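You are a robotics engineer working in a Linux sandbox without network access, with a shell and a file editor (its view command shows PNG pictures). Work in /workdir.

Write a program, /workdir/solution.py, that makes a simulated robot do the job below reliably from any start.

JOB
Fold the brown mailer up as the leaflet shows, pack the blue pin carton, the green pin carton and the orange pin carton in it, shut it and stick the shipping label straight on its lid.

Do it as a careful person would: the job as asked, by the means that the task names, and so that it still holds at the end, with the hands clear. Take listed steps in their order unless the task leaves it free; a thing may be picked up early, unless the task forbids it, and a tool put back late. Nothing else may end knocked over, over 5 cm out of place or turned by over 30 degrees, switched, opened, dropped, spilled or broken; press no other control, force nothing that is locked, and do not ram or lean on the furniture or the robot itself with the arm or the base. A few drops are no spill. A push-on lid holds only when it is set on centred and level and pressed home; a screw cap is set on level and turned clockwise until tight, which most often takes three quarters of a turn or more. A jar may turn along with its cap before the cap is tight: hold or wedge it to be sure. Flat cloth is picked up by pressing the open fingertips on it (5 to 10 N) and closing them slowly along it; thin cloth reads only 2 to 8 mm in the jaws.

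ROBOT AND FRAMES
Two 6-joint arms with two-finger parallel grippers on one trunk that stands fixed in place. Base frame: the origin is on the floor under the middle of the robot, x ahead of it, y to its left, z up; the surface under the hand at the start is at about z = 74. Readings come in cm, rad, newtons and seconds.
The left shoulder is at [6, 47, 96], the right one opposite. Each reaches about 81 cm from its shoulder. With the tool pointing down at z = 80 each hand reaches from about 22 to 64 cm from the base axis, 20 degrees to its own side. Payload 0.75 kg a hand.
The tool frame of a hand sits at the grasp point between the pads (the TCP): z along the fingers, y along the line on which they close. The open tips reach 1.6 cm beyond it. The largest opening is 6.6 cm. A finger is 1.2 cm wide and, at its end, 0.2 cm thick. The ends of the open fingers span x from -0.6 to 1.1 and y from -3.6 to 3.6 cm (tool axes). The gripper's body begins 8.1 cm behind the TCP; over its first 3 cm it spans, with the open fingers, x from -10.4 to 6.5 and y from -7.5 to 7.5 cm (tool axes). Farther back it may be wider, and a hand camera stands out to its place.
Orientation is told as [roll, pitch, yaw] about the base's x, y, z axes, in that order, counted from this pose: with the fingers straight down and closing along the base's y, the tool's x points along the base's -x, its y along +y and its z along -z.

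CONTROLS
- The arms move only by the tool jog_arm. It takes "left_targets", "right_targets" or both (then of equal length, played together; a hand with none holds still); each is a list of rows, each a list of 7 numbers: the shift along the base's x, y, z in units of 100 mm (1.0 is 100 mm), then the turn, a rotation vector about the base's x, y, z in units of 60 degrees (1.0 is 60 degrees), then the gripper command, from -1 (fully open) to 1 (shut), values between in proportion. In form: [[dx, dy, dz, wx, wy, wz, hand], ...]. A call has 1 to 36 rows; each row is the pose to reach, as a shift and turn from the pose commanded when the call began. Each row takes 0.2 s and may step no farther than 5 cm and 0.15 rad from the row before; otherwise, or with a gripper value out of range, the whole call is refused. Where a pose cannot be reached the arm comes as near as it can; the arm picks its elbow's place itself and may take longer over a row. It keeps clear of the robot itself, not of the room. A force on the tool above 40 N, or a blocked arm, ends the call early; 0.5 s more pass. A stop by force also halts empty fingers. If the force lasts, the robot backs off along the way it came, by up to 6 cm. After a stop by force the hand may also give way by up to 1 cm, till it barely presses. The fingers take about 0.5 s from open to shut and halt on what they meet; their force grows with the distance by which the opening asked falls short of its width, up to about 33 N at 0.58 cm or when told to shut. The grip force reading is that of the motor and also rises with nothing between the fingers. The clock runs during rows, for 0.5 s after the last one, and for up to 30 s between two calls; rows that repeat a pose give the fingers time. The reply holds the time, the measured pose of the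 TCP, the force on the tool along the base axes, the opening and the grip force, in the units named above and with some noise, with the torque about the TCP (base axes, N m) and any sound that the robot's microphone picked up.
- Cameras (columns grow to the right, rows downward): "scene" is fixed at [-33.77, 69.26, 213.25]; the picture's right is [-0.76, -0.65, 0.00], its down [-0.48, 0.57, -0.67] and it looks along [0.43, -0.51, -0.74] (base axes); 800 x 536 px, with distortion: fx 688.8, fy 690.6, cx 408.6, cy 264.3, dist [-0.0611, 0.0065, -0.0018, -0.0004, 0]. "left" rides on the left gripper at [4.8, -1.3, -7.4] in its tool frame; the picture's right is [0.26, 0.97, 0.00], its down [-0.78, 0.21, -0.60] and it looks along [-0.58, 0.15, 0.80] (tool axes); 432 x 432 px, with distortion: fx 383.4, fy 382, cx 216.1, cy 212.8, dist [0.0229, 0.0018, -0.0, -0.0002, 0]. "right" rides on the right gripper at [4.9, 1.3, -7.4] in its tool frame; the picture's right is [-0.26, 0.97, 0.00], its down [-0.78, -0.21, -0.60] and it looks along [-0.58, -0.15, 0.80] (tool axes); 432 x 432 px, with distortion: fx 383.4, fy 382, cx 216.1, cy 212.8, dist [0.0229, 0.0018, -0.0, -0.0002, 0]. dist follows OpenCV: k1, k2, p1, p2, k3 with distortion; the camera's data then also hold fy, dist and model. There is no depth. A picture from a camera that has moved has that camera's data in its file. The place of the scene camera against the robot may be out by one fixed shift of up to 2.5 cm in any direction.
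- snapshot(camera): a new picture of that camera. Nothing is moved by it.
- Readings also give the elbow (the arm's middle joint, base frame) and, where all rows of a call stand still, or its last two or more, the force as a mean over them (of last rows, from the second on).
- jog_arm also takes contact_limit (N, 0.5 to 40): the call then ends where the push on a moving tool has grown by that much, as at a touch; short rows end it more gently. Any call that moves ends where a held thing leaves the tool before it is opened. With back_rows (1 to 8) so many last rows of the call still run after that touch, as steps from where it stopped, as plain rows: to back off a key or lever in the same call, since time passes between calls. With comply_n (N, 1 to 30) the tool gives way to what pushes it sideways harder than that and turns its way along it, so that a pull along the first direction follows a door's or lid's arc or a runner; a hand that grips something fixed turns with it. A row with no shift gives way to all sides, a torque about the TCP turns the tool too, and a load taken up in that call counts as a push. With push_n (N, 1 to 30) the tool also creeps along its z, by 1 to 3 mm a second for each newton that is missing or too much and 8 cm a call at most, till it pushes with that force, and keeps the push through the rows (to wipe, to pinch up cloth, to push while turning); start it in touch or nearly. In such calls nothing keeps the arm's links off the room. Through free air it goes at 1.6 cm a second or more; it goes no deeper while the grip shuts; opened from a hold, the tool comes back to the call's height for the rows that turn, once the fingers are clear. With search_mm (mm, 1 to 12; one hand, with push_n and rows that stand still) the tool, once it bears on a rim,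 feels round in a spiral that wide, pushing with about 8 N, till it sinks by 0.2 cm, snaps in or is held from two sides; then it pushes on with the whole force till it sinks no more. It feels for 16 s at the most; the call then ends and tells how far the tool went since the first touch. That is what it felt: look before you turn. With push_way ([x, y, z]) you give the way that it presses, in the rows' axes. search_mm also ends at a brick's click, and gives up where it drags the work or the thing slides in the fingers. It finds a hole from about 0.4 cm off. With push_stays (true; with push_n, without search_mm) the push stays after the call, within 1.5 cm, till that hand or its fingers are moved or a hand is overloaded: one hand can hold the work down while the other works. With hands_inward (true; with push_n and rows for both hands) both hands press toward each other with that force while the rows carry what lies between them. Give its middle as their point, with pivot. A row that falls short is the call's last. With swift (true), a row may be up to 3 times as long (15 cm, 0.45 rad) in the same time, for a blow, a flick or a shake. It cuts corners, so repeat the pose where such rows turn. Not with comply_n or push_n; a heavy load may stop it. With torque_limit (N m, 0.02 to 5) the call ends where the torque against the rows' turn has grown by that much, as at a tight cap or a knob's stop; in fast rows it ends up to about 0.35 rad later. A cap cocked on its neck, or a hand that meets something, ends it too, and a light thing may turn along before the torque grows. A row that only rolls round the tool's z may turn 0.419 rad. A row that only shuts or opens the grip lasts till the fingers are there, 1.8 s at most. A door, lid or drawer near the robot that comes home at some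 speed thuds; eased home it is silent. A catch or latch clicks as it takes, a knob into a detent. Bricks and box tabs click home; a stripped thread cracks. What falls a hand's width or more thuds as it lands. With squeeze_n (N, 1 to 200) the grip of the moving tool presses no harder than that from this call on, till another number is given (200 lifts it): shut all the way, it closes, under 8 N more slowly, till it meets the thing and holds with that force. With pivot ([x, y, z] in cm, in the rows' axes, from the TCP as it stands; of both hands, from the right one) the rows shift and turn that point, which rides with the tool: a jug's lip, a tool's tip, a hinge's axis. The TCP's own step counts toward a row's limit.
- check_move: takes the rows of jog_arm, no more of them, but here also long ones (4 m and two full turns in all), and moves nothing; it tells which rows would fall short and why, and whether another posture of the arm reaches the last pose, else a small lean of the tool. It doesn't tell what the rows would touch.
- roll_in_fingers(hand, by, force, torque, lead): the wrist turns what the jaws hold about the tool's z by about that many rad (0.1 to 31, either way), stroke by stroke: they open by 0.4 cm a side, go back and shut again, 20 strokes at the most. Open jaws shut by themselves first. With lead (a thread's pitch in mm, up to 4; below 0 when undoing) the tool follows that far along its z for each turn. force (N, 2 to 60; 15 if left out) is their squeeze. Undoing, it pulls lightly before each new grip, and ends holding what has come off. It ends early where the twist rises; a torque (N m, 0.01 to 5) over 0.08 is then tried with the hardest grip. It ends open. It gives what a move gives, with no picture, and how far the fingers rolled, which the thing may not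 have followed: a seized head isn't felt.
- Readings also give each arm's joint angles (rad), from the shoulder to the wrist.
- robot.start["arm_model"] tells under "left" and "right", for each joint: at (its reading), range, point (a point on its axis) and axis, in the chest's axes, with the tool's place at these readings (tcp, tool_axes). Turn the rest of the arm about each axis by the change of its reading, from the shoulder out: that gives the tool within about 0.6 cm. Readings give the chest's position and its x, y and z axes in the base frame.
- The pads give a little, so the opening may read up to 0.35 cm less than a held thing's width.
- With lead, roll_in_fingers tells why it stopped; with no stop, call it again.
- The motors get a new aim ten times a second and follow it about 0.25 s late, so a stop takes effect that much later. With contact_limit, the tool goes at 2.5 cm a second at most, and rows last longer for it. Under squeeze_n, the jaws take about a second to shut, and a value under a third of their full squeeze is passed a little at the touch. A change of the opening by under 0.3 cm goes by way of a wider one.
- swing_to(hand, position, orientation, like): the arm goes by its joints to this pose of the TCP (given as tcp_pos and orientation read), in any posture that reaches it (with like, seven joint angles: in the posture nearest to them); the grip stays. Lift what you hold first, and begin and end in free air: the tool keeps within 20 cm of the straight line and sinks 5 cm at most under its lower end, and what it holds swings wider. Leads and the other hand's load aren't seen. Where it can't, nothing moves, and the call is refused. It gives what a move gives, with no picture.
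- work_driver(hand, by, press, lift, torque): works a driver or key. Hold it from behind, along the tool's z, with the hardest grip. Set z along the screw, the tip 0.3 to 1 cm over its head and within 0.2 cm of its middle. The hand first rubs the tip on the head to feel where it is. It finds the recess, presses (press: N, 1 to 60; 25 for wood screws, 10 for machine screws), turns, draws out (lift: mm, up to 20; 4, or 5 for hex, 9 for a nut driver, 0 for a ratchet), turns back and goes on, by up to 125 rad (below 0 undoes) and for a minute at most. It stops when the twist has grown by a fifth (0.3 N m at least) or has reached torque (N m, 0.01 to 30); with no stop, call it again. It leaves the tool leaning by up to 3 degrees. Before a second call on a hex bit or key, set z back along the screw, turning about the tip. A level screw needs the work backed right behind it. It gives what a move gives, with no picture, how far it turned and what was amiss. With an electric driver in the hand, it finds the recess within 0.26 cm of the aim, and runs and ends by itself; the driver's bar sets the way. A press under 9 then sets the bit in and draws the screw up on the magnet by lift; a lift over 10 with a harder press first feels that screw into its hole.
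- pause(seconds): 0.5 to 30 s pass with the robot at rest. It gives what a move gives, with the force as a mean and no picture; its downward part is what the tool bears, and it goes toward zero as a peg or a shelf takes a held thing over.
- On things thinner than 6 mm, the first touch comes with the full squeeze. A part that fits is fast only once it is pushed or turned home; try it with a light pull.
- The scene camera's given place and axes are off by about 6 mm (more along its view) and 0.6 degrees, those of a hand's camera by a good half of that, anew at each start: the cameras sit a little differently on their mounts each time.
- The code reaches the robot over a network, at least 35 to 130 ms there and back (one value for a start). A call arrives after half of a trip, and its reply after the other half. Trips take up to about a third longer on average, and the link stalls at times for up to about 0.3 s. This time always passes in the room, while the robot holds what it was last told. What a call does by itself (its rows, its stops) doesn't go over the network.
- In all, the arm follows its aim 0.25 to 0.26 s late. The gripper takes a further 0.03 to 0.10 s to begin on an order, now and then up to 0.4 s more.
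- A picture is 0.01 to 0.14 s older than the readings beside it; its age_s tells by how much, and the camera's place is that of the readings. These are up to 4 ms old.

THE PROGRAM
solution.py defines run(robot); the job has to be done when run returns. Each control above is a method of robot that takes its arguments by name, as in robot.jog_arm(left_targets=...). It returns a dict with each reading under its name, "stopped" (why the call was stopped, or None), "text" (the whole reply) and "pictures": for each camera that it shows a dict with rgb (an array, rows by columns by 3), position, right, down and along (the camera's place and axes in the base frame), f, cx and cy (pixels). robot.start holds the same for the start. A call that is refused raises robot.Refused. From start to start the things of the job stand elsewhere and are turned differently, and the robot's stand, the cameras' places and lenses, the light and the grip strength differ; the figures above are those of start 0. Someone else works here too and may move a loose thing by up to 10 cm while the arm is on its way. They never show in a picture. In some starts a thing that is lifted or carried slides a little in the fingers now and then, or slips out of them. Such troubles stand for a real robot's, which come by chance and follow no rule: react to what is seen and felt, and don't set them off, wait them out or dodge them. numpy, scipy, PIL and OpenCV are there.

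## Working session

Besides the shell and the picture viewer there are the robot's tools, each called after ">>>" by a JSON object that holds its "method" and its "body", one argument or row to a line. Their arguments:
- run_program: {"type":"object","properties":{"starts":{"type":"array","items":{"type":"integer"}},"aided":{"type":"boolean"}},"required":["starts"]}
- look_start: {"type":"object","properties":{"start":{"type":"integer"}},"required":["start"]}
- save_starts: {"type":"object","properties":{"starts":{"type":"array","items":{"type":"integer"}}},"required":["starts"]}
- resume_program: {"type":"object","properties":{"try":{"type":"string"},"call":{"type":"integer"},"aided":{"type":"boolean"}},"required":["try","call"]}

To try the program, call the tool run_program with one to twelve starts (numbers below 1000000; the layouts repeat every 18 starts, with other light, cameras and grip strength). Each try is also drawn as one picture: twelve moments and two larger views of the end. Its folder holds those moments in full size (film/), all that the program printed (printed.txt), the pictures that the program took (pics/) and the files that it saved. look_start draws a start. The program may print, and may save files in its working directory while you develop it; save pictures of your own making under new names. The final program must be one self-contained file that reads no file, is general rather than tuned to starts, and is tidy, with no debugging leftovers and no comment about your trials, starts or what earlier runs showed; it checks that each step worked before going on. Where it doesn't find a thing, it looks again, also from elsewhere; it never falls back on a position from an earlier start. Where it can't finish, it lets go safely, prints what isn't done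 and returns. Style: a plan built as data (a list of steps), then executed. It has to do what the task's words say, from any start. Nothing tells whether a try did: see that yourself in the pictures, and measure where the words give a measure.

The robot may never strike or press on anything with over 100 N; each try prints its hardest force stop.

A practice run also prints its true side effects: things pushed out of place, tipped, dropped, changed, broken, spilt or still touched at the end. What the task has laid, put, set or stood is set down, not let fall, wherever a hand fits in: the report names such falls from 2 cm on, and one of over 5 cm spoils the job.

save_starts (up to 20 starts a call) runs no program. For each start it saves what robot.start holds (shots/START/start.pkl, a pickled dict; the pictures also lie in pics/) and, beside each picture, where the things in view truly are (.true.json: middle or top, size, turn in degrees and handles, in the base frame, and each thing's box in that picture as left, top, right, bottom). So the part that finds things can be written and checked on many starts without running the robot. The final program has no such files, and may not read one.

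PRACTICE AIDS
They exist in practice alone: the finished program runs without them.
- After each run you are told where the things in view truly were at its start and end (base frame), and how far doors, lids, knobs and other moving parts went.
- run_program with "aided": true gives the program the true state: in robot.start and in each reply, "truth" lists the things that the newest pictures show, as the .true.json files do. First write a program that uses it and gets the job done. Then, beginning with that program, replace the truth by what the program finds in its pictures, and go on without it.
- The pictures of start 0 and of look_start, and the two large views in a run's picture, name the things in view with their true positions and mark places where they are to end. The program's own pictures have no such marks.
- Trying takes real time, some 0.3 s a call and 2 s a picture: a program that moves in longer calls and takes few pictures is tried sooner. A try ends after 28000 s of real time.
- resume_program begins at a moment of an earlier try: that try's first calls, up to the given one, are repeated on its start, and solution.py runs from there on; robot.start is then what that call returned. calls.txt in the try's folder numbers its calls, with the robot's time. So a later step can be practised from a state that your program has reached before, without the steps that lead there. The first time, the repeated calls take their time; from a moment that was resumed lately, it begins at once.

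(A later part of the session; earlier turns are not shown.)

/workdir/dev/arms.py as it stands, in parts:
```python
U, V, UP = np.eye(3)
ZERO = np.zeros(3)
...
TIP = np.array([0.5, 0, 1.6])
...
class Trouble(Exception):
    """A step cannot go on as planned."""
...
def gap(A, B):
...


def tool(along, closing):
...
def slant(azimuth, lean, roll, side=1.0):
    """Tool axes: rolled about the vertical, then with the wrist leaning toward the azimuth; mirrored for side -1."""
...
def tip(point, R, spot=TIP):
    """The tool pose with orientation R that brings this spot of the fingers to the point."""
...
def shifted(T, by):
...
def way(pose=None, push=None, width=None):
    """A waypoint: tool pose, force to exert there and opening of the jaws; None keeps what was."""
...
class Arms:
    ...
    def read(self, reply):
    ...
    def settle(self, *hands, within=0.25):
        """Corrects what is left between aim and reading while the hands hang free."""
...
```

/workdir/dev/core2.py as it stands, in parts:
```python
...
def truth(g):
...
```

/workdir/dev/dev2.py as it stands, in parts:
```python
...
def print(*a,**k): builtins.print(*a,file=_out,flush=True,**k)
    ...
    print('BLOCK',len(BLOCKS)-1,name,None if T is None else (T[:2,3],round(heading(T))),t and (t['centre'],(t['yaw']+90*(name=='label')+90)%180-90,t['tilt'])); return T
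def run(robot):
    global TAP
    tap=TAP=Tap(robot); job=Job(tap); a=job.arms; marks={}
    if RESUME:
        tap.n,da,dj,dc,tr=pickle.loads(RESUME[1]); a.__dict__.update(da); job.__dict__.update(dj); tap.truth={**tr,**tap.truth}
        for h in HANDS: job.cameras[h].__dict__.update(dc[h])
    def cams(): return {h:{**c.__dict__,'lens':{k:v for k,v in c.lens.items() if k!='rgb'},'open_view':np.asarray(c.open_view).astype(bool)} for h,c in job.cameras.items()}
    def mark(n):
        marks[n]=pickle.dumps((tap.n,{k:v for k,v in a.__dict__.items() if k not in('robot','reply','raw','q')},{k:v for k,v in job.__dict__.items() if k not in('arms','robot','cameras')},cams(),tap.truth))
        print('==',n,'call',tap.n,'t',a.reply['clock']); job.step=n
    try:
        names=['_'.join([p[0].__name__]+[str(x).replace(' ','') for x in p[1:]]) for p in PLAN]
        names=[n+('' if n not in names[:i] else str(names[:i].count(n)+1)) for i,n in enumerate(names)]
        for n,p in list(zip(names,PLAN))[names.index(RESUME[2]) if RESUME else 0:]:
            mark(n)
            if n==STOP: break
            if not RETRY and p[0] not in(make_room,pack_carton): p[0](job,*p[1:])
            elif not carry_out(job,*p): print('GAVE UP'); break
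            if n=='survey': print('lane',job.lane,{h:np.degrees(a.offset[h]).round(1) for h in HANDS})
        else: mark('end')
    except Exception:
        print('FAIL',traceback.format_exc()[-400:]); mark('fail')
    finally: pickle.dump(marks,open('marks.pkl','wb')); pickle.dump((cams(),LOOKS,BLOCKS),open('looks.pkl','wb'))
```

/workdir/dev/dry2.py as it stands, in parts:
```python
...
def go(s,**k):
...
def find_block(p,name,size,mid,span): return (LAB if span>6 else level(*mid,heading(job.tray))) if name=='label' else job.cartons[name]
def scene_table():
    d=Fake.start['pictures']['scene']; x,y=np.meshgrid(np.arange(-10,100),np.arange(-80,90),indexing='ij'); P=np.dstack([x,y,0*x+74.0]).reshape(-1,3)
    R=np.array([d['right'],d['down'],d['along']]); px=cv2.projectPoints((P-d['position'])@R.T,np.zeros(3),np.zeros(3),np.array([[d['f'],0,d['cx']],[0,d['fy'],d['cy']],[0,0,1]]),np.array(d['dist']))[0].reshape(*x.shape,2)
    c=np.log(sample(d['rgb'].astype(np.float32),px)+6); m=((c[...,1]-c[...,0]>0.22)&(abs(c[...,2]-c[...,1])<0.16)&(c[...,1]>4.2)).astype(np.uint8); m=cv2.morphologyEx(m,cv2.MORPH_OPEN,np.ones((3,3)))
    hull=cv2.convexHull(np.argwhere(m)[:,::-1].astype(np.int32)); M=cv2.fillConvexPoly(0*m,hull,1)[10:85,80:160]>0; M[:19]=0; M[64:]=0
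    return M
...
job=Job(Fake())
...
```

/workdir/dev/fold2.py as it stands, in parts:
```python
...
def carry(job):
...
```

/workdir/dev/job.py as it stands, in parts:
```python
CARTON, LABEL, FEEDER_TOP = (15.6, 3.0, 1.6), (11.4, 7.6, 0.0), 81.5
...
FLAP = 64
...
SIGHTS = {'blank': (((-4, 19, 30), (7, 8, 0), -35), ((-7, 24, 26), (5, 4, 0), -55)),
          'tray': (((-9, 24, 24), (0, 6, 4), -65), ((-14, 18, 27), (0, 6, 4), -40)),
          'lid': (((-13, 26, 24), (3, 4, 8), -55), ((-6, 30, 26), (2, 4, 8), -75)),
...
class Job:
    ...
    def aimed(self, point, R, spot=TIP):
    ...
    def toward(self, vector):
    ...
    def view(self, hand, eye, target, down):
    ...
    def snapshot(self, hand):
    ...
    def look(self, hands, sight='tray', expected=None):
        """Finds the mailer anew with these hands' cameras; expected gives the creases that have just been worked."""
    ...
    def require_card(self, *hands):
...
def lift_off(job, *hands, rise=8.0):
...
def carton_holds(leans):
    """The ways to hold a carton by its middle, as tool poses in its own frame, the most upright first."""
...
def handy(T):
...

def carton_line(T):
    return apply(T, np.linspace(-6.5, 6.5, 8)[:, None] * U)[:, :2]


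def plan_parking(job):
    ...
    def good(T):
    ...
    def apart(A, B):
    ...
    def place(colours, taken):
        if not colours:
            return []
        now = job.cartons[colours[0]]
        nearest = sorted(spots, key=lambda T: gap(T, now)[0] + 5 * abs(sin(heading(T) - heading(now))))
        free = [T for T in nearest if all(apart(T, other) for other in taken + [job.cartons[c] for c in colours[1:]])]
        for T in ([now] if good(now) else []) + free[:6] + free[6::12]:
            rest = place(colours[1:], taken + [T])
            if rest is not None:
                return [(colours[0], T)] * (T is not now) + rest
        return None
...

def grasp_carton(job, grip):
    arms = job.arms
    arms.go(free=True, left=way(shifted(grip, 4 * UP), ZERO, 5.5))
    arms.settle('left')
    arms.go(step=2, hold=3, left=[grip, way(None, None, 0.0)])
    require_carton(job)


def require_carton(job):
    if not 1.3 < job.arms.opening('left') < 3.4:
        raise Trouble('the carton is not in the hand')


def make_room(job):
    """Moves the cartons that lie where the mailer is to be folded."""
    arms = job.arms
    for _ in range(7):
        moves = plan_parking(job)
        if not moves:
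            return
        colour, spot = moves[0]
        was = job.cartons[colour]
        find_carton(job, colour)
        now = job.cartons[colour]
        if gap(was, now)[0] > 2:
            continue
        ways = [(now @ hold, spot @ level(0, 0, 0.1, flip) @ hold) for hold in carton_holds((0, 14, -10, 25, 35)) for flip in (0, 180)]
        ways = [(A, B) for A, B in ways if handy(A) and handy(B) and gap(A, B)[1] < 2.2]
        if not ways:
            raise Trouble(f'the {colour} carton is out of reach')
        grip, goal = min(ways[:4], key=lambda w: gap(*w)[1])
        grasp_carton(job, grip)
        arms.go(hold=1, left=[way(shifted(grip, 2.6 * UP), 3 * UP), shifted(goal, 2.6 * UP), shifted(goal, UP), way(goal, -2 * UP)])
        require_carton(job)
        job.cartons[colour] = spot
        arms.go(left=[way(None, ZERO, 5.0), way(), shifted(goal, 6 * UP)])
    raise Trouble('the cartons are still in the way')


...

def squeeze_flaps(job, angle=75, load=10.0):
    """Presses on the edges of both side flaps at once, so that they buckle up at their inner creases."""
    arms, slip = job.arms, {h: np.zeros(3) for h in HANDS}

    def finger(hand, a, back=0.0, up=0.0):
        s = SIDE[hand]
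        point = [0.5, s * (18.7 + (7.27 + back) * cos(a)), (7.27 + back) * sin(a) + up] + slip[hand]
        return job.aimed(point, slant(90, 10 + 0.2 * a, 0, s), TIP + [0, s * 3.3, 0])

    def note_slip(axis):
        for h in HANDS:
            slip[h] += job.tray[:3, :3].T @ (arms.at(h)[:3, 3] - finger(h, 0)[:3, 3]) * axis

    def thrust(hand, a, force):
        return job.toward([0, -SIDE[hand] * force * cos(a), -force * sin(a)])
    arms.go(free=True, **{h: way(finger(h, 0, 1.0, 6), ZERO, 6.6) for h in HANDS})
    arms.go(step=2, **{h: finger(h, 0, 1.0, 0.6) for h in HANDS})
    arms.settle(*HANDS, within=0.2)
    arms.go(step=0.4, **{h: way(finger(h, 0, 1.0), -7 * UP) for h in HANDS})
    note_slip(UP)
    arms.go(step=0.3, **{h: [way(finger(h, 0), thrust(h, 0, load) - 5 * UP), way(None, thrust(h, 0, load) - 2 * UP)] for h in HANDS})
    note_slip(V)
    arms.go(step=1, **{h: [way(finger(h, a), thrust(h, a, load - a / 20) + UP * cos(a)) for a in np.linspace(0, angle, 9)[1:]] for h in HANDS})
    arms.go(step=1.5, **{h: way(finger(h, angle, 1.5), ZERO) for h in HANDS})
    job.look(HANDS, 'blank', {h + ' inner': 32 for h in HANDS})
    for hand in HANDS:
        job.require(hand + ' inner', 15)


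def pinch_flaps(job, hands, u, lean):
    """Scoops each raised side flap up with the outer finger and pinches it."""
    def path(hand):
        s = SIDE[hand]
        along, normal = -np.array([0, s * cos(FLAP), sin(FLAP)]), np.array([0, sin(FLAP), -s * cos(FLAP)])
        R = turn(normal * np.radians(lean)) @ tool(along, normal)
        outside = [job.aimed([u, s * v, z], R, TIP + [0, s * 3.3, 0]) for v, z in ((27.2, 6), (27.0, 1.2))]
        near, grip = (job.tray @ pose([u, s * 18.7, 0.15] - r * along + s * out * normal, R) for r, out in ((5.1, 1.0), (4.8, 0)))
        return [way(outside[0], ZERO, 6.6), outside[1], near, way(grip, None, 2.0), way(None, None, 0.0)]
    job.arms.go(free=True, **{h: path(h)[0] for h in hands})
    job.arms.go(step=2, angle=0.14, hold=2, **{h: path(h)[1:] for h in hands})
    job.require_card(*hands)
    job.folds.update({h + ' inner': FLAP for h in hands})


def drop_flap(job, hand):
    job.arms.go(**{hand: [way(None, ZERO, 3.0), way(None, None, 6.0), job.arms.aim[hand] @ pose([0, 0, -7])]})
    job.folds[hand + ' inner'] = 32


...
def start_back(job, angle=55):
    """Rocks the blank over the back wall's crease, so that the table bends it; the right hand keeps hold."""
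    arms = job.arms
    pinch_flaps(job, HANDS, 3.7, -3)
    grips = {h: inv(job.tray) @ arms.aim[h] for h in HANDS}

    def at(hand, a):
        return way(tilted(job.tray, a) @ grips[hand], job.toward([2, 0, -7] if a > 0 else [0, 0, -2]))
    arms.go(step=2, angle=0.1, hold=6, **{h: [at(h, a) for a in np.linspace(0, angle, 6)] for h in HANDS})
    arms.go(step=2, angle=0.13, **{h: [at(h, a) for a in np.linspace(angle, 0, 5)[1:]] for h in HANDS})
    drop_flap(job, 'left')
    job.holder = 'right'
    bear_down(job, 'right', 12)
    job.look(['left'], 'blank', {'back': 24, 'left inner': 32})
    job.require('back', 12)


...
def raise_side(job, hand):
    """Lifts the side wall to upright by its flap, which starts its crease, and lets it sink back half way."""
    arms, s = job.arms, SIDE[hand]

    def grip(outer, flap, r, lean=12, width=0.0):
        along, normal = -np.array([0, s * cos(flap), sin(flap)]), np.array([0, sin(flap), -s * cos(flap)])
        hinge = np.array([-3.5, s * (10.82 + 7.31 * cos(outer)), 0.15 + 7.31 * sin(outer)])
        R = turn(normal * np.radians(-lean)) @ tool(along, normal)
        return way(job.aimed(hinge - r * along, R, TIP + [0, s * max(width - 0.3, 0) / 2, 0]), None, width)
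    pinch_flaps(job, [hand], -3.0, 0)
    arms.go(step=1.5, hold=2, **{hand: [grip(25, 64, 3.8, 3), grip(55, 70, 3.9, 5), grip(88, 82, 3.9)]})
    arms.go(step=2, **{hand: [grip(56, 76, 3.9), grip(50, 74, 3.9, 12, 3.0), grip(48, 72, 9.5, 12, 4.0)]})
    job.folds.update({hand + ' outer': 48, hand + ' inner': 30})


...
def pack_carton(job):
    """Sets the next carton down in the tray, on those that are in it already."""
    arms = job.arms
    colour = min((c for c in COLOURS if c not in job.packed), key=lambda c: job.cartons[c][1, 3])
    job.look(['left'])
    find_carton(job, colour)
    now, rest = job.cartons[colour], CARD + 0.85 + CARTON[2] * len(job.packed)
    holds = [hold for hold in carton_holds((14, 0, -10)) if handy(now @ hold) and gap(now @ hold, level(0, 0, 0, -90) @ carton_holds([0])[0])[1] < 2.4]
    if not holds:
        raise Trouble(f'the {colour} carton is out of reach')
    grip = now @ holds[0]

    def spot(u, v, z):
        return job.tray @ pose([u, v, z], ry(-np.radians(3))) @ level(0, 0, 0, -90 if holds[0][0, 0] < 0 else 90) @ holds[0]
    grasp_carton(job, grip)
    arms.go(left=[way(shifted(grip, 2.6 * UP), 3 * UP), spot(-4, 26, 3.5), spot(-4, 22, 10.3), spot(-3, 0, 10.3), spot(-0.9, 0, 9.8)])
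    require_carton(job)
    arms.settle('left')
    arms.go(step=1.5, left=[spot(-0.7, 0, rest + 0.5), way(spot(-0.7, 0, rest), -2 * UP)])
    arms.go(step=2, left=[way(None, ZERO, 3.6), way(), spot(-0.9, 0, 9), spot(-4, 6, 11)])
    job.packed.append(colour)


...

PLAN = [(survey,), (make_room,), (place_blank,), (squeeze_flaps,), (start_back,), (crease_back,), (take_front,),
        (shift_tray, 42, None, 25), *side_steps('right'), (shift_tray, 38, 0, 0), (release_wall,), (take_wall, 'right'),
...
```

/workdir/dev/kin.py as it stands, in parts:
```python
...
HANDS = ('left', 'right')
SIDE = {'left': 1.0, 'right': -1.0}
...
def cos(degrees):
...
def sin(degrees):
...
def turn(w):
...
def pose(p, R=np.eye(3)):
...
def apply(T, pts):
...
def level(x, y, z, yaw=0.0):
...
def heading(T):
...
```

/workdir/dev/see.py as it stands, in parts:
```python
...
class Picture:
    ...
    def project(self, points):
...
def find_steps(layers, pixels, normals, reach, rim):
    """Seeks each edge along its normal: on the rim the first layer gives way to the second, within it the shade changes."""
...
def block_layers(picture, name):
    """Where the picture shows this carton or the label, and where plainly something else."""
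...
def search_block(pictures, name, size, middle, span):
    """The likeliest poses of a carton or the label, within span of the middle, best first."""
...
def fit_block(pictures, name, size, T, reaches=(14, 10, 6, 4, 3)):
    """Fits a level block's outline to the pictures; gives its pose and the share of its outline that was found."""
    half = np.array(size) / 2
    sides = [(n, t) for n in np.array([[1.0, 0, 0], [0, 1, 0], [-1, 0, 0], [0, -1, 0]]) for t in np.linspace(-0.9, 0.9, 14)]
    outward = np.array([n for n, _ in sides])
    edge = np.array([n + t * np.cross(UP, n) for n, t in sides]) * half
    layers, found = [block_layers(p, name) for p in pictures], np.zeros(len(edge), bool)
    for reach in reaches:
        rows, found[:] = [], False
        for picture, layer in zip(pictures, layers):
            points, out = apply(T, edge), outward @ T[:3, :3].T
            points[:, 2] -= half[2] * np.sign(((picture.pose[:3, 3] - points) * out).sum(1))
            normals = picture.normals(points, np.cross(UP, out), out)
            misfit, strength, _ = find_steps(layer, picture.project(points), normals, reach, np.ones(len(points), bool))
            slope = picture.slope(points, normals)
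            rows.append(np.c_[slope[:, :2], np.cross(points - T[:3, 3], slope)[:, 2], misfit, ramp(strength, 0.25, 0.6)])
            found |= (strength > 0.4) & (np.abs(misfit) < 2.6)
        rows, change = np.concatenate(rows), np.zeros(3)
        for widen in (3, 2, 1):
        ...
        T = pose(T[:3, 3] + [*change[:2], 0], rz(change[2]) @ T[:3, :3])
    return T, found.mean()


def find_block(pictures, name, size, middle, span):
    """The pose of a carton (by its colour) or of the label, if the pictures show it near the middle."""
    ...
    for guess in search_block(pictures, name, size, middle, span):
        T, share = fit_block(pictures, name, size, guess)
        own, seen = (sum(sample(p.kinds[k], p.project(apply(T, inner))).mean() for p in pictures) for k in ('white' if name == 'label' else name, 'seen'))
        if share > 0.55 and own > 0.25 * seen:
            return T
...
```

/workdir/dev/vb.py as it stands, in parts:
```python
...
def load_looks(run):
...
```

```bash
cd /workdir/dev; cp job.py job_v1.py; cat > /tmp/ed.py <<'EOF'
import re
s=open('job.py').read()
a=s.index('def squeeze_flaps'); b=s.index('def pinch_flaps')
s=s[:a]+'''def flap_angle(job, hand):
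    return sum(job.folds[f'{hand} {crease}'] for crease in ('top', 'inner'))


def flap_edge(job, hand, a, u, lean, out=0.0, up=0.0):
    """The outer fingertip at the edge of the side flap, when that is bent up so far."""
    s, outer = SIDE[hand], job.folds[hand + ' outer']
    point = [u, s * (10.82 + 7.9 * cos(outer) + 7.27 * cos(a + outer) + out), 7.9 * sin(outer) + 7.27 * sin(a + outer) + up]
    return job.aimed(point, slant(90, lean, 0, s), TIP + [0, s * 3.3, 0])


def thrust(job, hand, a, force):
    return job.toward([0, -SIDE[hand] * force * cos(a), -force * sin(a)])


def lift_edges(job, load=10.0):
    """Presses on the edges of both side flaps at once and lifts them by friction, which starts their creases."""
    arms, slip = job.arms, {h: np.zeros(3) for h in HANDS}
    rest = {h: flap_angle(job, h) * (flap_angle(job, h) > 5) for h in HANDS}

    def finger(hand, a, out=0.0, up=0.0):
        return shifted(flap_edge(job, hand, max(a, rest[hand]), 0.5, 8, out, up - min(7.27 * sin(rest[hand]), 1.5)), slip[hand])

    def note_slip(axis, out):
        for h in HANDS:
            slip[h] += axis * ((arms.at(h) - finger(h, 0, out))[:3, 3] @ axis)
    arms.go(free=True, **{h: way(finger(h, 0, 0.9, 6), ZERO, 6.6) for h in HANDS})
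    arms.go(step=2, **{h: finger(h, 0, 0.9, 0.6) for h in HANDS})
    arms.settle(*HANDS, within=0.2)
    arms.go(step=0.4, **{h: way(finger(h, 0, 0.9), -4 * UP * (rest[h] < 12)) for h in HANDS})
    note_slip(UP, 0.9)
    arms.go(step=0.3, **{h: [way(None, -UP), way(finger(h, 0), thrust(job, h, rest[h], load) - 1.5 * UP)] for h in HANDS})
    note_slip(job.toward(V), 0)
    arms.go(step=1.3, **{h: [way(finger(h, a), thrust(job, h, max(a, rest[h]), load) + UP) for a in (8, 18, 28, 36)] + [way(finger(h, 32, 2.5), ZERO)] for h in HANDS})
    lift_off(job, *HANDS, rise=5)
    job.look(HANDS, 'flaps', {h + ' inner': max(rest[h], 14) for h in HANDS})
    for hand in HANDS:
        if flap_angle(job, hand) < 8:
            raise Trouble(f'the {hand} flap has not come up')


def flap_grip(job, hand, u, lean, width=0.0, r=4.8, out=0.0):
    """The jaws round the side flap, which stands at its working angle, with the outer pad on it."""
    s = SIDE[hand]
    along, normal = -np.array([0, s * cos(FLAP), sin(FLAP)]), np.array([0, sin(FLAP), -s * cos(FLAP)])
    point = [u, s * 18.7, 0.15] - r * along + s * (out - max(width - 0.3, 0) / 2) * normal
    return way(job.tray @ pose(point, turn(normal * np.radians(lean)) @ tool(along, normal)), ZERO, width)


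def gather_flaps(job, u=3.7):
    """Pushes both lifted flaps up against each other and pinches them."""
    arms, rest = job.arms, {h: flap_angle(job, h) for h in HANDS}

    def finger(hand, t, out=0.0, up=0.0):
        a = rest[hand] + t * (66 - rest[hand])
        return flap_edge(job, hand, a, u, 5 - 10 * t, out, up - min(7.27 * sin(a) - 0.3, 1.2 + t))
    arms.go(free=True, **{h: way(finger(h, 0, 1.3, 6), ZERO, 6.6) for h in HANDS})
    arms.go(step=2, **{h: finger(h, 0, 1.3) for h in HANDS})
    arms.settle(*HANDS)
    arms.go(step=0.8, **{h: [way(finger(h, t), thrust(job, h, 15 + 40 * t, 7 - 4 * t)) for t in np.linspace(0, 1, 7)] for h in HANDS})
    arms.go(step=1.5, hold=2, **{h: [flap_grip(job, h, u, -3, width) for width in (4.0, 1.5, 0.0)] for h in HANDS})
    job.folds.update({f'{h} {crease}': a for h in HANDS for crease, a in (('outer', 0), ('top', 0), ('inner', FLAP))})
    job.require_card(*HANDS)


'''+s[b:]
a=s.index('def pinch_flaps'); b=s.index('def drop_flap')
s=s[:a]+'''def pinch_flap(job, hand, u):
    """Scoops a raised side flap up with the outer finger and pinches it."""
    s, grip = SIDE[hand], flap_grip(job, hand, u, 0)[0]
    above, beside = (tip(apply(job.tray, [u, s * v, z]), grip[:3, :3], TIP + [0, s * 3.3, 0]) for v, z in ((27.2, 6), (27.0, 1.2)))
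    job.arms.go(free=True, **{hand: way(above, ZERO, 6.6)})
    job.arms.go(step=2, angle=0.14, hold=2, **{hand: [beside, flap_grip(job, hand, u, 0, 6.6, 5.1, 4.15), way(grip, None, 2.0), way(None, None, 0.0)]})
    job.require_card(hand)


'''+s[b:]
s=s.replace("pinch_flaps(job, HANDS, 3.7, -3)","gather_flaps(job)").replace("pinch_flaps(job, [hand], -3.0, 0)","pinch_flap(job, hand, -3.0)").replace("(squeeze_flaps,)","(lift_edges,)")
s=s.replace("          'tray': (((","          'flaps': (((-9, 29, 26), (4, 10, 0), -55), ((-7, 24, 26), (5, 4, 0), -55)),\n          'tray': (((")
s=s.replace("job.look(['left'], 'blank', {'back': 24","job.look(['left'], 'flaps', {'back': 24")
a=s.index('def grasp_carton'); b=s.index('def require_carton')
s=s[:a]+'''def grasp_carton(job, colour, hold):
    """Makes sure from close above that the carton still lies where it was seen, and grips it."""
    arms, seen = job.arms, job.cartons[colour]
    arms.go(free=True, hold=1, left=way(shifted(seen @ hold, 7 * UP), ZERO, 6.6))
    now, found, share = fit_block([job.snapshot('left')], colour, CARTON, seen, (20, 14, 10, 6, 4))
    if found < 0.12 or share < 0.55 or gap(now, seen)[0] > 1.5:
        raise Trouble(f'the {colour} carton has moved')
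    arms.go(left=way(shifted(now @ hold, 3 * UP), None, 5.5))
    arms.settle('left')
    arms.go(step=1.5, hold=3, left=[now @ hold, way(None, None, 0.0)])
    require_carton(job)
    return arms.aim['left']


'''+s[b:]
s=s.replace('''        ways = [(now @ hold, spot @ level(0, 0, 0.1, flip) @ hold) for hold in carton_holds((0, 14, -10, 25, 35)) for flip in (0, 180)]
        ways = [(A, B) for A, B in ways if handy(A) and handy(B) and gap(A, B)[1] < 2.2]
        if not ways:
            raise Trouble(f'the {colour} carton is out of reach')
        grip, goal = min(ways[:4], key=lambda w: gap(*w)[1])
        grasp_carton(job, grip)
''','''        carry = carton_carry(now, spot)
        if carry is None:
            continue
        grip, goal = grasp_carton(job, colour, carry[0]), carry[1]
''')
s=s.replace('''def carton_line(T):''','''def carton_carry(now, spot):
    """A hold by which the hand can move a carton to the spot, and the tool's pose there."""
    for hold in carton_holds((0, 14, -10, 25, -25, 35, -35)):
        goal = min((spot @ level(0, 0, 0.1, flip) @ hold for flip in (0, 180)), key=lambda T: gap(T, now @ hold)[1])
        if handy(now @ hold) and handy(goal):
            return hold, goal
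    return None


def carton_line(T):''')
s=s.replace("if all(apart(T, other) for other in taken + [job.cartons[c] for c in colours[1:]])]\n        for T in ([now] if good(now) else []) + free[:6] + free[6::12]:\n            rest = place(colours[1:], taken + [T])",
"if all(apart(T, other) for other in taken + [job.cartons[c] for c in colours[1:]])]\n        for T in ([now] if good(now) else []) + free[:6] + free[6::12]:\n            rest = place(colours[1:], taken + [T]) if T is now or carton_carry(now, T) else None")
s=s.replace('''    grip = now @ holds[0]

    def spot''','''
    def spot''').replace("    grasp_carton(job, grip)\n    arms.go(left=[way(shifted(grip, 2.6 * UP), 3 * UP), spot(-4, 26","    grip = grasp_carton(job, colour, holds[0])\n    arms.go(left=[way(shifted(grip, 2.6 * UP), 3 * UP), spot(-4, 26")
open('job.py','w').write(s)
s=open('see.py').read()
s=s.replace('gives its pose and the share of its outline that was found."""','gives its pose and the shares found of its whole outline and of the part in view."""')
s=s.replace("layers, found = [block_layers(p, name) for p in pictures], np.zeros(len(edge), bool)","layers = [block_layers(p, name) for p in pictures]")
s=s.replace("        rows, found[:] = [], False\n","        rows, found, shown = [], False, False\n")
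s=s.replace("misfit, strength, _ = find_steps(layer, picture.project(points)","misfit, strength, clear = find_steps(layer, picture.project(points)")
s=s.replace("            found |= (strength > 0.4) & (np.abs(misfit) < 2.6)\n","            found, shown = found | (strength > 0.4) & (np.abs(misfit) < 0.8 * reach + 0.2), shown | clear\n")
s=s.replace("    return T, found.mean()\n","    return T, found.mean(), found.sum() / max((found | shown).sum(), 1)\n")
s=s.replace("T, share = fit_block(pictures, name, size, guess)","T, found, share = fit_block(pictures, name, size, guess)").replace("if share > 0.55 and own","if found > 0.4 and share > 0.6 and own")
open('see.py','w').write(s)
s=open('dry2.py').read()
s=s.replace("def scene_table","def fit_block(p,name,size,T,r): return T,1,1\ndef scene_table")
open('dry2.py','w').write(s)
s=open('dev2.py').read()
s=s.replace("def run(robot):","""_fit_block=fit_block
def fit_block(pictures,name,size,T,*r):
    o=_fit_block(pictures,name,size,T,*r); t=TAP.truth.get(name+' pin carton')
    if r: BLOCKS.append(dict(call=TAP.n,pics=[(p.camera.hand,p.rgb,p.q) for p in pictures],args=(name,size,T),T=o[0],true=t)); print('HOVER',len(BLOCKS)-1,name,T[:2,3],o[0][:2,3],round(heading(o[0])),np.round(o[1:],2),t and (t['centre'],(t['yaw']+90)%180-90))
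    return o
def run(robot):""")
open('dev2.py','w').write(s)
EOF
python3 /tmp/ed.py; cat > v4.py <<'EOF'
exec(open('/workdir/dev/vb.py').read().split("if __name__")[0])
for run in sys.argv[1:]:
    L,B,pics=load_looks(run)
    for i,b in enumerate(B):
        if len(b['args'])<4: continue
        P=pics(b); name,size,mid,span=b['args']; o=[]
        for g in search_block(P,name,size,mid,span):
            T,f,s=fit_block(P,name,size,g); o.append(f"{np.linalg.norm(T[:2,3]-b['true']['centre'][:2]):.1f}:{f:.2f}/{s:.2f}")
        print(run,i,name,len(P),*o)
EOF
python3 v4.py 070_start2 070_start3 070_start7 070_start13; for s in 0 7 2; do python3 dry2.py $s; done
```

```text
070_start2 0 blue 3 0.6:1.00/1.00 4.4:0.39/0.39 3.0:0.43/0.43
070_start2 1 green 3 0.5:1.00/1.00 3.8:0.39/0.39 3.0:0.41/0.41
070_start2 2 orange 3 0.5:1.00/1.00 49.3:0.50/0.50 51.1:0.25/0.25
070_start2 3 label 3 0.3:0.96/0.96 3.8:0.36/0.36 3.6:0.34/0.34
070_start2 4 orange 1 0.6:0.93/1.00 4.9:0.30/0.31 5.0:0.39/0.39
070_start2 5 orange 1 0.7:0.54/0.68 4.8:0.34/0.37 4.2:0.16/0.22
070_start2 6 orange 1 0.6:0.52/0.91 4.8:0.12/0.29 4.8:0.27/0.30
070_start2 7 orange 1 0.6:0.48/0.93 4.4:0.09/0.24 4.9:0.23/0.27
070_start2 8 orange 1 36.3:0.25/0.74 24.2:0.02/0.08 39.6:0.07/0.44
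070_start2 9 orange 1 0.9:0.46/0.70 4.1:0.34/0.53 5.0:0.36/0.62
070_start2 10 orange 1 30.4:0.00/0.00 31.1:0.00/0.00 37.4:0.02/0.06
070_start2 11 orange 1 36.9:0.00/0.00 15.7:0.00/0.00 18.3:0.00/0.00
070_start2 12 orange 1 31.4:0.00/0.00 42.9:0.00/0.00 36.3:0.00/0.00
070_start2 13 orange 1 29.0:0.00/0.00 52.0:0.00/0.00 30.5:0.00/0.00
070_start2 14 orange 1 56.9:0.00/0.00 38.1:0.00/0.00 41.3:0.02/0.05
070_start2 15 orange 1 0.7:0.54/0.97 4.9:0.34/0.37 4.4:0.16/0.38
070_start2 16 orange 1 0.6:0.52/0.88 4.9:0.29/0.31 4.9:0.18/0.40
070_start2 17 orange 1 0.6:0.48/0.93 4.4:0.14/0.35 4.9:0.25/0.29
070_start2 18 orange 1 36.4:0.27/0.68 24.7:0.02/0.08 28.5:0.02/0.09
070_start2 19 orange 1 0.9:0.48/0.71 4.2:0.39/0.65 4.9:0.36/0.65
070_start2 20 orange 1 30.4:0.00/0.00 30.4:0.00/0.00 37.4:0.04/0.11
070_start2 21 orange 1 15.7:0.00/0.00 36.4:0.00/0.00 18.2:0.02/0.25
070_start2 22 orange 1 42.9:0.00/0.00 31.3:0.00/0.00 37.3:0.00/0.00
070_start2 23 orange 1 29.0:0.00/0.00 52.1:0.00/0.00 30.5:0.00/0.00
070_start2 24 orange 1 56.8:0.00/0.00 37.7:0.00/0.00 40.1:0.02/0.06
070_start3 0 blue 3 0.4:1.00/1.00 2.8:0.39/0.39 35.7:0.52/0.69
070_start3 1 green 3 0.5:1.00/1.00 3.4:0.41/0.61 4.0:0.41/0.41
070_start3 2 orange 3 0.6:1.00/1.00 3.3:0.41/0.41 4.9:0.39/0.39
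070_start3 3 label 3 0.4:0.98/0.98 19.9:0.48/0.57 3.5:0.36/0.36
070_start3 4 orange 1 0.5:1.00/1.00 2.7:0.41/0.41 4.2:0.39/0.39
070_start3 5 green 1 0.4:1.00/1.00 3.4:0.41/0.41 4.2:0.43/0.43
070_start3 6 blue 1 0.4:1.00/1.00 3.5:0.39/0.39 3.8:0.39/0.39
070_start7 0 blue 3 0.5:1.00/1.00 3.9:0.41/0.41 4.3:0.38/0.38
070_start7 1 green 3 0.5:1.00/1.00 3.3:0.39/0.39 3.9:0.41/0.41
070_start7 2 orange 3 0.6:0.82/0.82 2.7:0.52/0.52 3.6:0.39/0.39
070_start7 3 label 3 0.6:0.82/0.82 36.0:0.29/0.44 32.5:0.39/0.63
070_start7 4 blue 1 0.4:1.00/1.00 4.0:0.39/0.39 2.7:0.39/0.39
070_start7 5 green 1 0.4:1.00/1.00 3.5:0.39/0.39 3.7:0.41/0.41
070_start13 0 blue 3 0.2:1.00/1.00 4.2:0.41/0.41 4.8:0.39/0.39
070_start13 1 green 3 0.3:1.00/1.00 2.6:0.41/0.57 5.3:0.43/0.43
070_start13 2 orange 3 0.4:0.79/0.79 3.5:0.41/0.41 4.4:0.43/0.43
070_start13 3 label 3 0.1:0.96/0.96 4.3:0.29/0.29 3.9:0.32/0.32
070_start13 4 blue 1 0.2:1.00/1.00 4.3:0.38/0.38 3.5:0.41/0.41
start 0 lane 1.5 raw -12 edge 48
  park [('green', array([38., 34.]), 0), ('orange', array([32., 44.]), 0), ('blue', array([54., 36.]), -30)] 0.5
  #54 crease_back/crease_back:413 n=4: [l lim 0.0 [ 0.3  1.2  0.9  1.3  1.  -2. ]@3]
end 553
start 7 lane 1.5 raw -10 edge 52
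  park [('blue', array([50., 44.]), 0), ('green', array([36., 34.]), 0)] 0.3
  #48 crease_back/crease_back:413 n=4: [l lim 0.0 [ 0.3  1.2  0.9  1.3  1.  -2. ]@3]
end 540
start 2 lane 12.0 raw 13 edge 71
  park [('orange', array([34., 46.]), 0), ('green', array([54., 44.]), 0)] 0.3
  #41 start_back/start_back:392 n=17: [r lim 0.0 [0.5 1.1 0.9 0.8 1.7 0.6]@16]
  #69 fold_ear/fold_ear:506 n=3: [r lim 0.0 [0.5 1.2 0.9 1.  1.1 1.8]@2]
end 544
```

```bash
cd /workdir/dev; sed -i 's/found > 0.4 and share > 0.6 and own/found > 0.42 and share > 0.66 and own/' see.py; python3 mk2.py override % shift_tray_42_None_25
```

```text
(no output)
```

>>> {"method": "run_program", "body": {
  "starts": [7,2,3,13],
  "aided": true
}}

```text
start 7: the program ran to its end; ended at 75 s after 66 calls; force stops 0; side effects: none; picture: runs/071_start7/film.png
truly, at the start (base frame, cm): brown mailer middle [34.5, -1.0, 74.1], turned -88.0 degrees; blue pin carton middle [51.0, 28.6, 74.8], turned -180.0 degrees; brown mailer inside top [34.9, -1.0, 74.3], turned -88.0 degrees; green pin carton middle [52.8, 21.8, 74.8], turned -9.0 degrees; orange pin carton middle [55.2, 35.8, 74.8], turned -17.0 degrees; shipping label middle [43.1, -52.7, 81.5], turned -108.0 degrees; brown mailer right outer wall middle [35.1, -15.5, 74.1], turned to -0.0 degrees (shut 90.0, open 0.0); brown mailer left inner wall middle [33.7, 21.4, 74.1], turned to 0.0 degrees (shut 90.0, open 0.0); brown mailer right front ear middle [25.8, -14.4, 74.1], turned to -0.0 degrees (shut 90.0, open 0.0); brown mailer left wall top middle [33.8, 17.5, 74.1], turned to 0.0 degrees (shut 90.0, open 0.0); brown mailer right wall top middle [35.2, -19.5, 74.1], turned to 0.0 degrees (shut 90.0, open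 0.0); brown mailer front wall middle [25.2, -1.4, 74.1], turned to -0.0 degrees (shut 90.0, open 0.0); brown mailer right back ear middle [44.2, -13.7, 74.1], turned to 0.0 degrees (shut 90.0, open 0.0); brown mailer left outer wall middle [34.0, 13.5, 74.1], turned to -0.0 degrees (shut 90.0, open 0.0); brown mailer back wall middle [43.8, -0.7, 74.1], turned to -0.0 degrees (shut 90.0, open 0.0); brown mailer left back ear middle [43.2, 12.3, 74.1], turned to 0.0 degrees (shut 90.0, open 0.0)
truly, at the end (base frame, cm): brown mailer middle [32.3, 1.4, 74.2], turned -90.0 degrees; blue pin carton middle [37.2, 33.9, 74.8], turned 180.0 degrees; brown mailer inside top [32.7, 1.4, 74.3], turned -90.0 degrees; green pin carton middle [55.2, 44.6, 74.8], turned -30.0 degrees; orange pin carton middle [55.2, 35.8, 74.8], turned -17.0 degrees; shipping label middle [43.1, -52.7, 81.5], turned -108.0 degrees; brown mailer left inner wall middle [32.2, 23.8, 74.2], turned to 0.1 degrees (shut 90.0, open 0.0); brown mailer right inner wall middle [32.4, -21.0, 74.2], turned to -0.6 degrees (shut 90.0, open 0.0); brown mailer left wall top middle [32.3, 19.9, 74.2], turned to -1.2 degrees (shut 90.0, open 0.0); brown mailer right wall top middle [32.4, -17.1, 74.2], turned to -0.5 degrees (shut 90.0, open 0.0); brown mailer left outer wall middle [32.3, 15.9, 74.2], turned to 0.6 degrees (shut 90.0, open 0.0); brown mailer left front ear middle [23.1, 14.4, 74.2], turned to 0.1 degrees (shut 90.0, open 0.0); brown mailer right outer wall middle [32.4, -13.1, 74.2], turned to 0.6 degrees (shut 90.0, open 0.0); brown mailer right front ear middle [23.2, -11.6, 74.2], turned to 0.0 degrees (shut 90.0, open 0.0); brown mailer left back ear middle [41.4, 14.5, 74.2], turned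 to 0.1 degrees (shut 90.0, open 0.0); brown mailer right back ear middle [41.5, -11.6, 74.2], turned to 0.1 degrees (shut 90.0, open 0.0)
truly, parts that move: brown mailer right outer wall turns from 90 (shut) to 0 (open) degrees: -0 at the start, -0 to 0.6 on the way, 0.6 at the end; brown mailer left inner wall turns from 90 (shut) to 0 (open) degrees: 0 at the start, 0 to 0.1 on the way, 0.1 at the end; brown mailer right front ear turns from 90 (shut) to 0 (open) degrees: -0 at the start, -0 to -0 on the way, 0 at the end; brown mailer left wall top turns from 90 (shut) to 0 (open) degrees: 0 at the start, -1.2 to 0.5 on the way, -1.2 at the end; brown mailer right wall top turns from 90 (shut) to 0 (open) degrees: 0 at the start, -0.5 to 0.5 on the way, -0.5 at the end; brown mailer front wall turns from 90 (shut) to 0 (open) degrees: -0 at the start, -0 to -0 on the way, -0 at the end; brown mailer right back ear turns from 90 (shut) to 0 (open) degrees: 0 at the start, 0 to 0.1 on the way, 0.1 at the end; brown mailer left outer wall turns from 90 (shut) to 0 (open) degrees: -0 at the start, -0 to 0.6 on the way, 0.6 at the end

start 2: the program ran to its end; ended at 74 s after 64 calls; force stops 0; side effects: none; picture: runs/071_start2/film.png
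truly, at the start (base frame, cm): brown mailer middle [32.5, 13.6, 74.1], turned -110.0 degrees; blue pin carton middle [45.3, 55.8, 74.8], turned 16.0 degrees; brown mailer inside top [32.9, 13.4, 74.3], turned -110.0 degrees; green pin carton middle [51.7, 34.1, 74.8], turned -104.0 degrees; orange pin carton middle [26.7, 43.2, 74.8], turned 39.0 degrees; shipping label middle [49.5, -32.1, 81.5], turned -67.0 degrees; brown mailer right outer wall middle [27.5, 0.0, 74.1], turned to -0.0 degrees (shut 90.0, open 0.0); brown mailer right wall top middle [26.2, -3.8, 74.1], turned to 0.0 degrees (shut 90.0, open 0.0); brown mailer right back ear middle [36.6, -1.8, 74.1], turned to 0.0 degrees (shut 90.0, open 0.0); brown mailer right inner wall middle [24.8, -7.5, 74.1], turned to 0.0 degrees (shut 90.0, open 0.0); brown mailer back wall middle [41.3, 10.4, 74.1], turned to -0.0 degrees (shut 90.0, open 0.0); brown mailer front wall middle [23.8, 16.8, 74.1], turned to -0.0 degrees (shut 90.0, open 0.0); brown mailer right lid wing middle [45.5, -4.4, 74.1], turned to 0.0 degrees (shut 90.0, open 0.0); brown mailer lid middle [49.8, 7.3, 74.1], turned to -0.0 degrees (shut 90.0, open 0.0); brown mailer left inner wall middle [40.2, 34.6, 74.1], turned to 0.0 degrees (shut 90.0, open 0.0); brown mailer left wall top middle [38.8, 30.9, 74.1], turned to 0.0 degrees (shut 90.0, open 0.0)
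truly, at the end (base frame, cm): brown mailer middle [32.8, 12.2, 74.2], turned -92.0 degrees; blue pin carton middle [45.3, 55.8, 74.8], turned 16.0 degrees; brown mailer inside top [33.2, 12.2, 74.3], turned -92.0 degrees; green pin carton middle [52.3, 45.8, 74.8], turned 179.0 degrees; orange pin carton middle [26.5, 49.9, 74.8], turned 30.0 degrees; shipping label middle [49.5, -32.1, 81.5], turned -67.0 degrees; brown mailer left inner wall middle [33.8, 34.6, 74.2], turned to -0.4 degrees (shut 90.0, open 0.0); brown mailer right inner wall middle [31.8, -10.2, 74.2], turned to -0.4 degrees (shut 90.0, open 0.0); brown mailer left wall top middle [33.6, 30.7, 74.2], turned to -0.4 degrees (shut 90.0, open 0.0); brown mailer right wall top middle [32.0, -6.3, 74.2], turned to -0.5 degrees (shut 90.0, open 0.0); brown mailer left outer wall middle [33.4, 26.7, 74.2], turned to 0.4 degrees (shut 90.0, open 0.0); brown mailer right outer wall middle [32.2, -2.3, 74.2], turned to 0.4 degrees (shut 90.0, open 0.0); brown mailer right front ear middle [23.1, -0.4, 74.2], turned to 0.1 degrees (shut 90.0, open 0.0); brown mailer left front ear middle [24.2, 25.6, 74.2], turned to 0.1 degrees (shut 90.0, open 0.0); brown mailer left back ear middle [42.5, 24.8, 74.2], turned to 0.1 degrees (shut 90.0, open 0.0); brown mailer right back ear middle [41.4, -1.2, 74.2], turned to 0.0 degrees (shut 90.0, open 0.0)
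truly, parts that move: brown mailer right outer wall turns from 90 (shut) to 0 (open) degrees: -0 at the start, -0 to 0.4 on the way, 0.4 at the end; brown mailer right wall top turns from 90 (shut) to 0 (open) degrees: 0 at the start, -0.5 to 0 on the way, -0.5 at the end; brown mailer right back ear turns from 90 (shut) to 0 (open) degrees: 0 at the start, -0.1 to 0 on the way, 0 at the end; brown mailer right inner wall turns from 90 (shut) to 0 (open) degrees: 0 at the start, -0.4 to 0 on the way, -0.4 at the end; brown mailer back wall turns from 90 (shut) to 0 (open) degrees: -0 at the start, -0 to -0 on the way, -0 at the end; brown mailer front wall turns from 90 (shut) to 0 (open) degrees: -0 at the start, -0 to -0 on the way, -0 at the end; brown mailer right lid wing turns from 90 (shut) to 0 (open) degrees: 0 at the start, 0 to 0.1 on the way, 0.1 at the end; brown mailer lid turns from 90 (shut) to 0 (open) degrees: -0 at the start, -0 to -0 on the way, -0 at the end

start 3: the program ran to its end; ended at 105 s after 83 calls; force stops 0; side effects: none; picture: runs/071_start3/film.png
truly, at the start (base frame, cm): brown mailer middle [29.8, -5.0, 74.1], turned -62.0 degrees; blue pin carton middle [35.8, 21.3, 74.8], turned -7.0 degrees; brown mailer inside top [30.1, -4.8, 74.3], turned -62.0 degrees; green pin carton middle [31.9, 30.0, 74.8], turned 7.0 degrees; orange pin carton middle [43.4, 36.1, 74.8], turned 177.0 degrees; shipping label middle [51.3, -38.6, 81.5], turned -57.0 degrees; brown mailer left lid wing middle [40.0, 14.7, 74.1], turned to -0.0 degrees (shut 90.0, open 0.0); brown mailer front wall middle [21.6, -9.4, 74.1], turned to -0.0 degrees (shut 90.0, open 0.0); brown mailer left back ear middle [31.6, 10.8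, 74.1], turned to 0.0 degrees (shut 90.0, open 0.0); brown mailer back wall middle [38.0, -0.5, 74.1], turned to -0.0 degrees (shut 90.0, open 0.0); brown mailer right outer wall middle [36.7, -17.7, 74.1], turned to 0.0 degrees (shut 90.0, open 0.0); brown mailer left outer wall middle [22.9, 7.8, 74.1], turned to -0.0 degrees (shut 90.0, open 0.0); brown mailer right front ear middle [27.9, -20.8, 74.1], turned to -0.0 degrees (shut 90.0, open 0.0); brown mailer left front ear middle [15.5, 2.1, 74.1], turned to -0.0 degrees (shut 90.0, open 0.0); brown mailer left wall top middle [21.0, 11.3, 74.1], turned to 0.0 degrees (shut 90.0, open 0.0); brown mailer left inner wall middle [19.1, 14.7, 74.1], turned to 0.0 degrees (shut 90.0, open 0.0)
truly, at the end (base frame, cm): brown mailer middle [32.0, 7.1, 74.2], turned -89.0 degrees; blue pin carton middle [42.9, 50.5, 74.8], turned 1.0 degrees; brown mailer inside top [32.4, 7.1, 74.3], turned -89.0 degrees; green pin carton middle [29.0, 43.9, 74.8], turned 91.0 degrees; orange pin carton middle [43.2, 42.4, 74.8], turned -179.0 degrees; shipping label middle [51.3, -38.6, 81.5], turned -57.0 degrees; brown mailer left inner wall middle [31.4, 29.5, 74.3], turned to 0.7 degrees (shut 90.0, open 0.0); brown mailer right inner wall middle [32.6, -15.3, 74.2], turned to 0.2 degrees (shut 90.0, open 0.0); brown mailer left wall top middle [31.5, 25.6, 74.2], turned to 0.7 degrees (shut 90.0, open 0.0); brown mailer right wall top middle [32.5, -11.4, 74.2], turned to 0.0 degrees (shut 90.0, open 0.0); brown mailer left outer wall middle [31.6, 21.6, 74.2], turned to 0.1 degrees (shut 90.0, open 0.0); brown mailer left front ear middle [22.5, 19.9, 74.2], turned to 1.0 degrees (shut 90.0, open 0.0); brown mailer right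 outer wall middle [32.4, -7.4, 74.2], turned to 0.1 degrees (shut 90.0, open 0.0); brown mailer right front ear middle [23.2, -6.1, 74.2], turned to 0.1 degrees (shut 90.0, open 0.0); brown mailer left back ear middle [40.8, 20.4, 74.2], turned to 0.1 degrees (shut 90.0, open 0.0); brown mailer right back ear middle [41.5, -5.7, 74.2], turned to 0.1 degrees (shut 90.0, open 0.0)
truly, parts that move: brown mailer left lid wing turns from 90 (shut) to 0 (open) degrees: -0 at the start, -0 to 0.1 on the way, 0.1 at the end; brown mailer front wall turns from 90 (shut) to 0 (open) degrees: -0 at the start, -0 to -0 on the way, -0 at the end; brown mailer left back ear turns from 90 (shut) to 0 (open) degrees: 0 at the start, -0.1 to 0.1 on the way, 0.1 at the end; brown mailer back wall turns from 90 (shut) to 0 (open) degrees: -0 at the start, -0 to -0 on the way, -0 at the end; brown mailer right outer wall turns from 90 (shut) to 0 (open) degrees: 0 at the start, 0 to 0.1 on the way, 0.1 at the end; brown mailer left outer wall turns from 90 (shut) to 0 (open) degrees: -0 at the start, -0 to 0.1 on the way, 0.1 at the end; brown mailer right front ear turns from 90 (shut) to 0 (open) degrees: -0 at the start, -0 to 0.1 on the way, 0.1 at the end; brown mailer left front ear turns from 90 (shut) to 0 (open) degrees: -0 at the start, -0 to 1 on the way, 1 at the end

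start 13: the program ran to its end; ended at 67 s after 58 calls; force stops 0; side effects: none; picture: runs/071_start13/film.png
truly, at the start (base frame, cm): brown mailer middle [28.0, 8.6, 74.1], turned -82.0 degrees; blue pin carton middle [50.4, 32.8, 74.8], turned -150.0 degrees; brown mailer inside top [28.4, 8.7, 74.3], turned -82.0 degrees; green pin carton middle [27.0, 43.8, 74.8], turned 9.0 degrees; orange pin carton middle [49.8, 48.2, 74.8], turned -15.0 degrees; shipping label middle [32.5, -36.3, 81.5], turned -60.0 degrees; brown mailer right outer wall middle [30.1, -5.7, 74.1], turned to -0.0 degrees (shut 90.0, open 0.0); brown mailer right wall top middle [30.7, -9.7, 74.1], turned to 0.0 degrees (shut 90.0, open 0.0); brown mailer right front ear middle [20.8, -5.6, 74.1], turned to -0.0 degrees (shut 90.0, open 0.0); brown mailer right back ear middle [39.0, -3.0, 74.1], turned to 0.0 degrees (shut 90.0, open 0.0); brown mailer front wall middle [18.9, 7.3, 74.1], turned to -0.0 degrees (shut 90.0, open 0.0); brown mailer right inner wall middle [31.2, -13.6, 74.1], turned to 0.0 degrees (shut 90.0, open 0.0); brown mailer back wall middle [37.3, 9.9, 74.1], turned to -0.0 degrees (shut 90.0, open 0.0); brown mailer left lid wing middle [44.5, 23.5, 74.1], turned to 0.0 degrees (shut 90.0, open 0.0); brown mailer right lid wing middle [48.0, -1.1, 74.1], turned to 0.0 degrees (shut 90.0, open 0.0); brown mailer left back ear middle [35.3, 22.8, 74.1], turned to 0.0 degrees (shut 90.0, open 0.0)
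truly, at the end (base frame, cm): brown mailer middle [31.2, 10.3, 74.2], turned -89.0 degrees; blue pin carton middle [39.9, 56.0, 74.8], turned -150.0 degrees; brown mailer inside top [31.6, 10.3, 74.3], turned -89.0 degrees; green pin carton middle [27.0, 43.8, 74.8], turned 9.0 degrees; orange pin carton middle [49.8, 48.2, 74.8], turned -15.0 degrees; shipping label middle [32.5, -36.3, 81.5], turned -60.0 degrees; brown mailer right inner wall middle [31.7, -12.1, 74.2], turned to 0.1 degrees (shut 90.0, open 0.0); brown mailer left inner wall middle [30.7, 32.7, 74.2], turned to 1.9 degrees (shut 90.0, open 0.0); brown mailer left wall top middle [30.8, 28.8, 74.2], turned to -1.4 degrees (shut 90.0, open 0.0); brown mailer right wall top middle [31.6, -8.2, 74.2], turned to -0.1 degrees (shut 90.0, open 0.0); brown mailer left outer wall middle [30.9, 24.8, 74.2], turned to 0.2 degrees (shut 90.0, open 0.0); brown mailer left front ear middle [21.7, 23.1, 74.2], turned to 0.1 degrees (shut 90.0, open 0.0); brown mailer right outer wall middle [31.6, -4.2, 74.2], turned to 0.1 degrees (shut 90.0, open 0.0); brown mailer right front ear middle [22.4, -3.0, 74.2], turned to 0.0 degrees (shut 90.0, open 0.0); label feeder middle [34.8, -35.0, 77.7], turned -60.0 degrees; brown mailer left back ear middle [40.1, 23.5, 74.2], turned to 0.2 degrees (shut 90.0, open 0.0)
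truly, parts that move: brown mailer right outer wall turns from 90 (shut) to 0 (open) degrees: -0 at the start, -0 to 0.1 on the way, 0.1 at the end; brown mailer right wall top turns from 90 (shut) to 0 (open) degrees: 0 at the start, -0.1 to 0.9 on the way, -0.1 at the end; brown mailer right front ear turns from 90 (shut) to 0 (open) degrees: -0 at the start, -0 to -0 on the way, 0 at the end; brown mailer right back ear turns from 90 (shut) to 0 (open) degrees: 0 at the start, 0 to 0.1 on the way, 0.1 at the end; brown mailer front wall turns from 90 (shut) to 0 (open) degrees: -0 at the start, -0 to -0 on the way, -0 at the end; brown mailer right inner wall turns from 90 (shut) to 0 (open) degrees: 0 at the start, 0 to 0.1 on the way, 0.1 at the end; brown mailer back wall turns from 90 (shut) to 0 (open) degrees: -0 at the start, -0 to -0 on the way, -0 at the end; brown mailer left lid wing turns from 90 (shut) to 0 (open) degrees: 0 at the start, 0 to 0.1 on the way, 0.1 at the end
```

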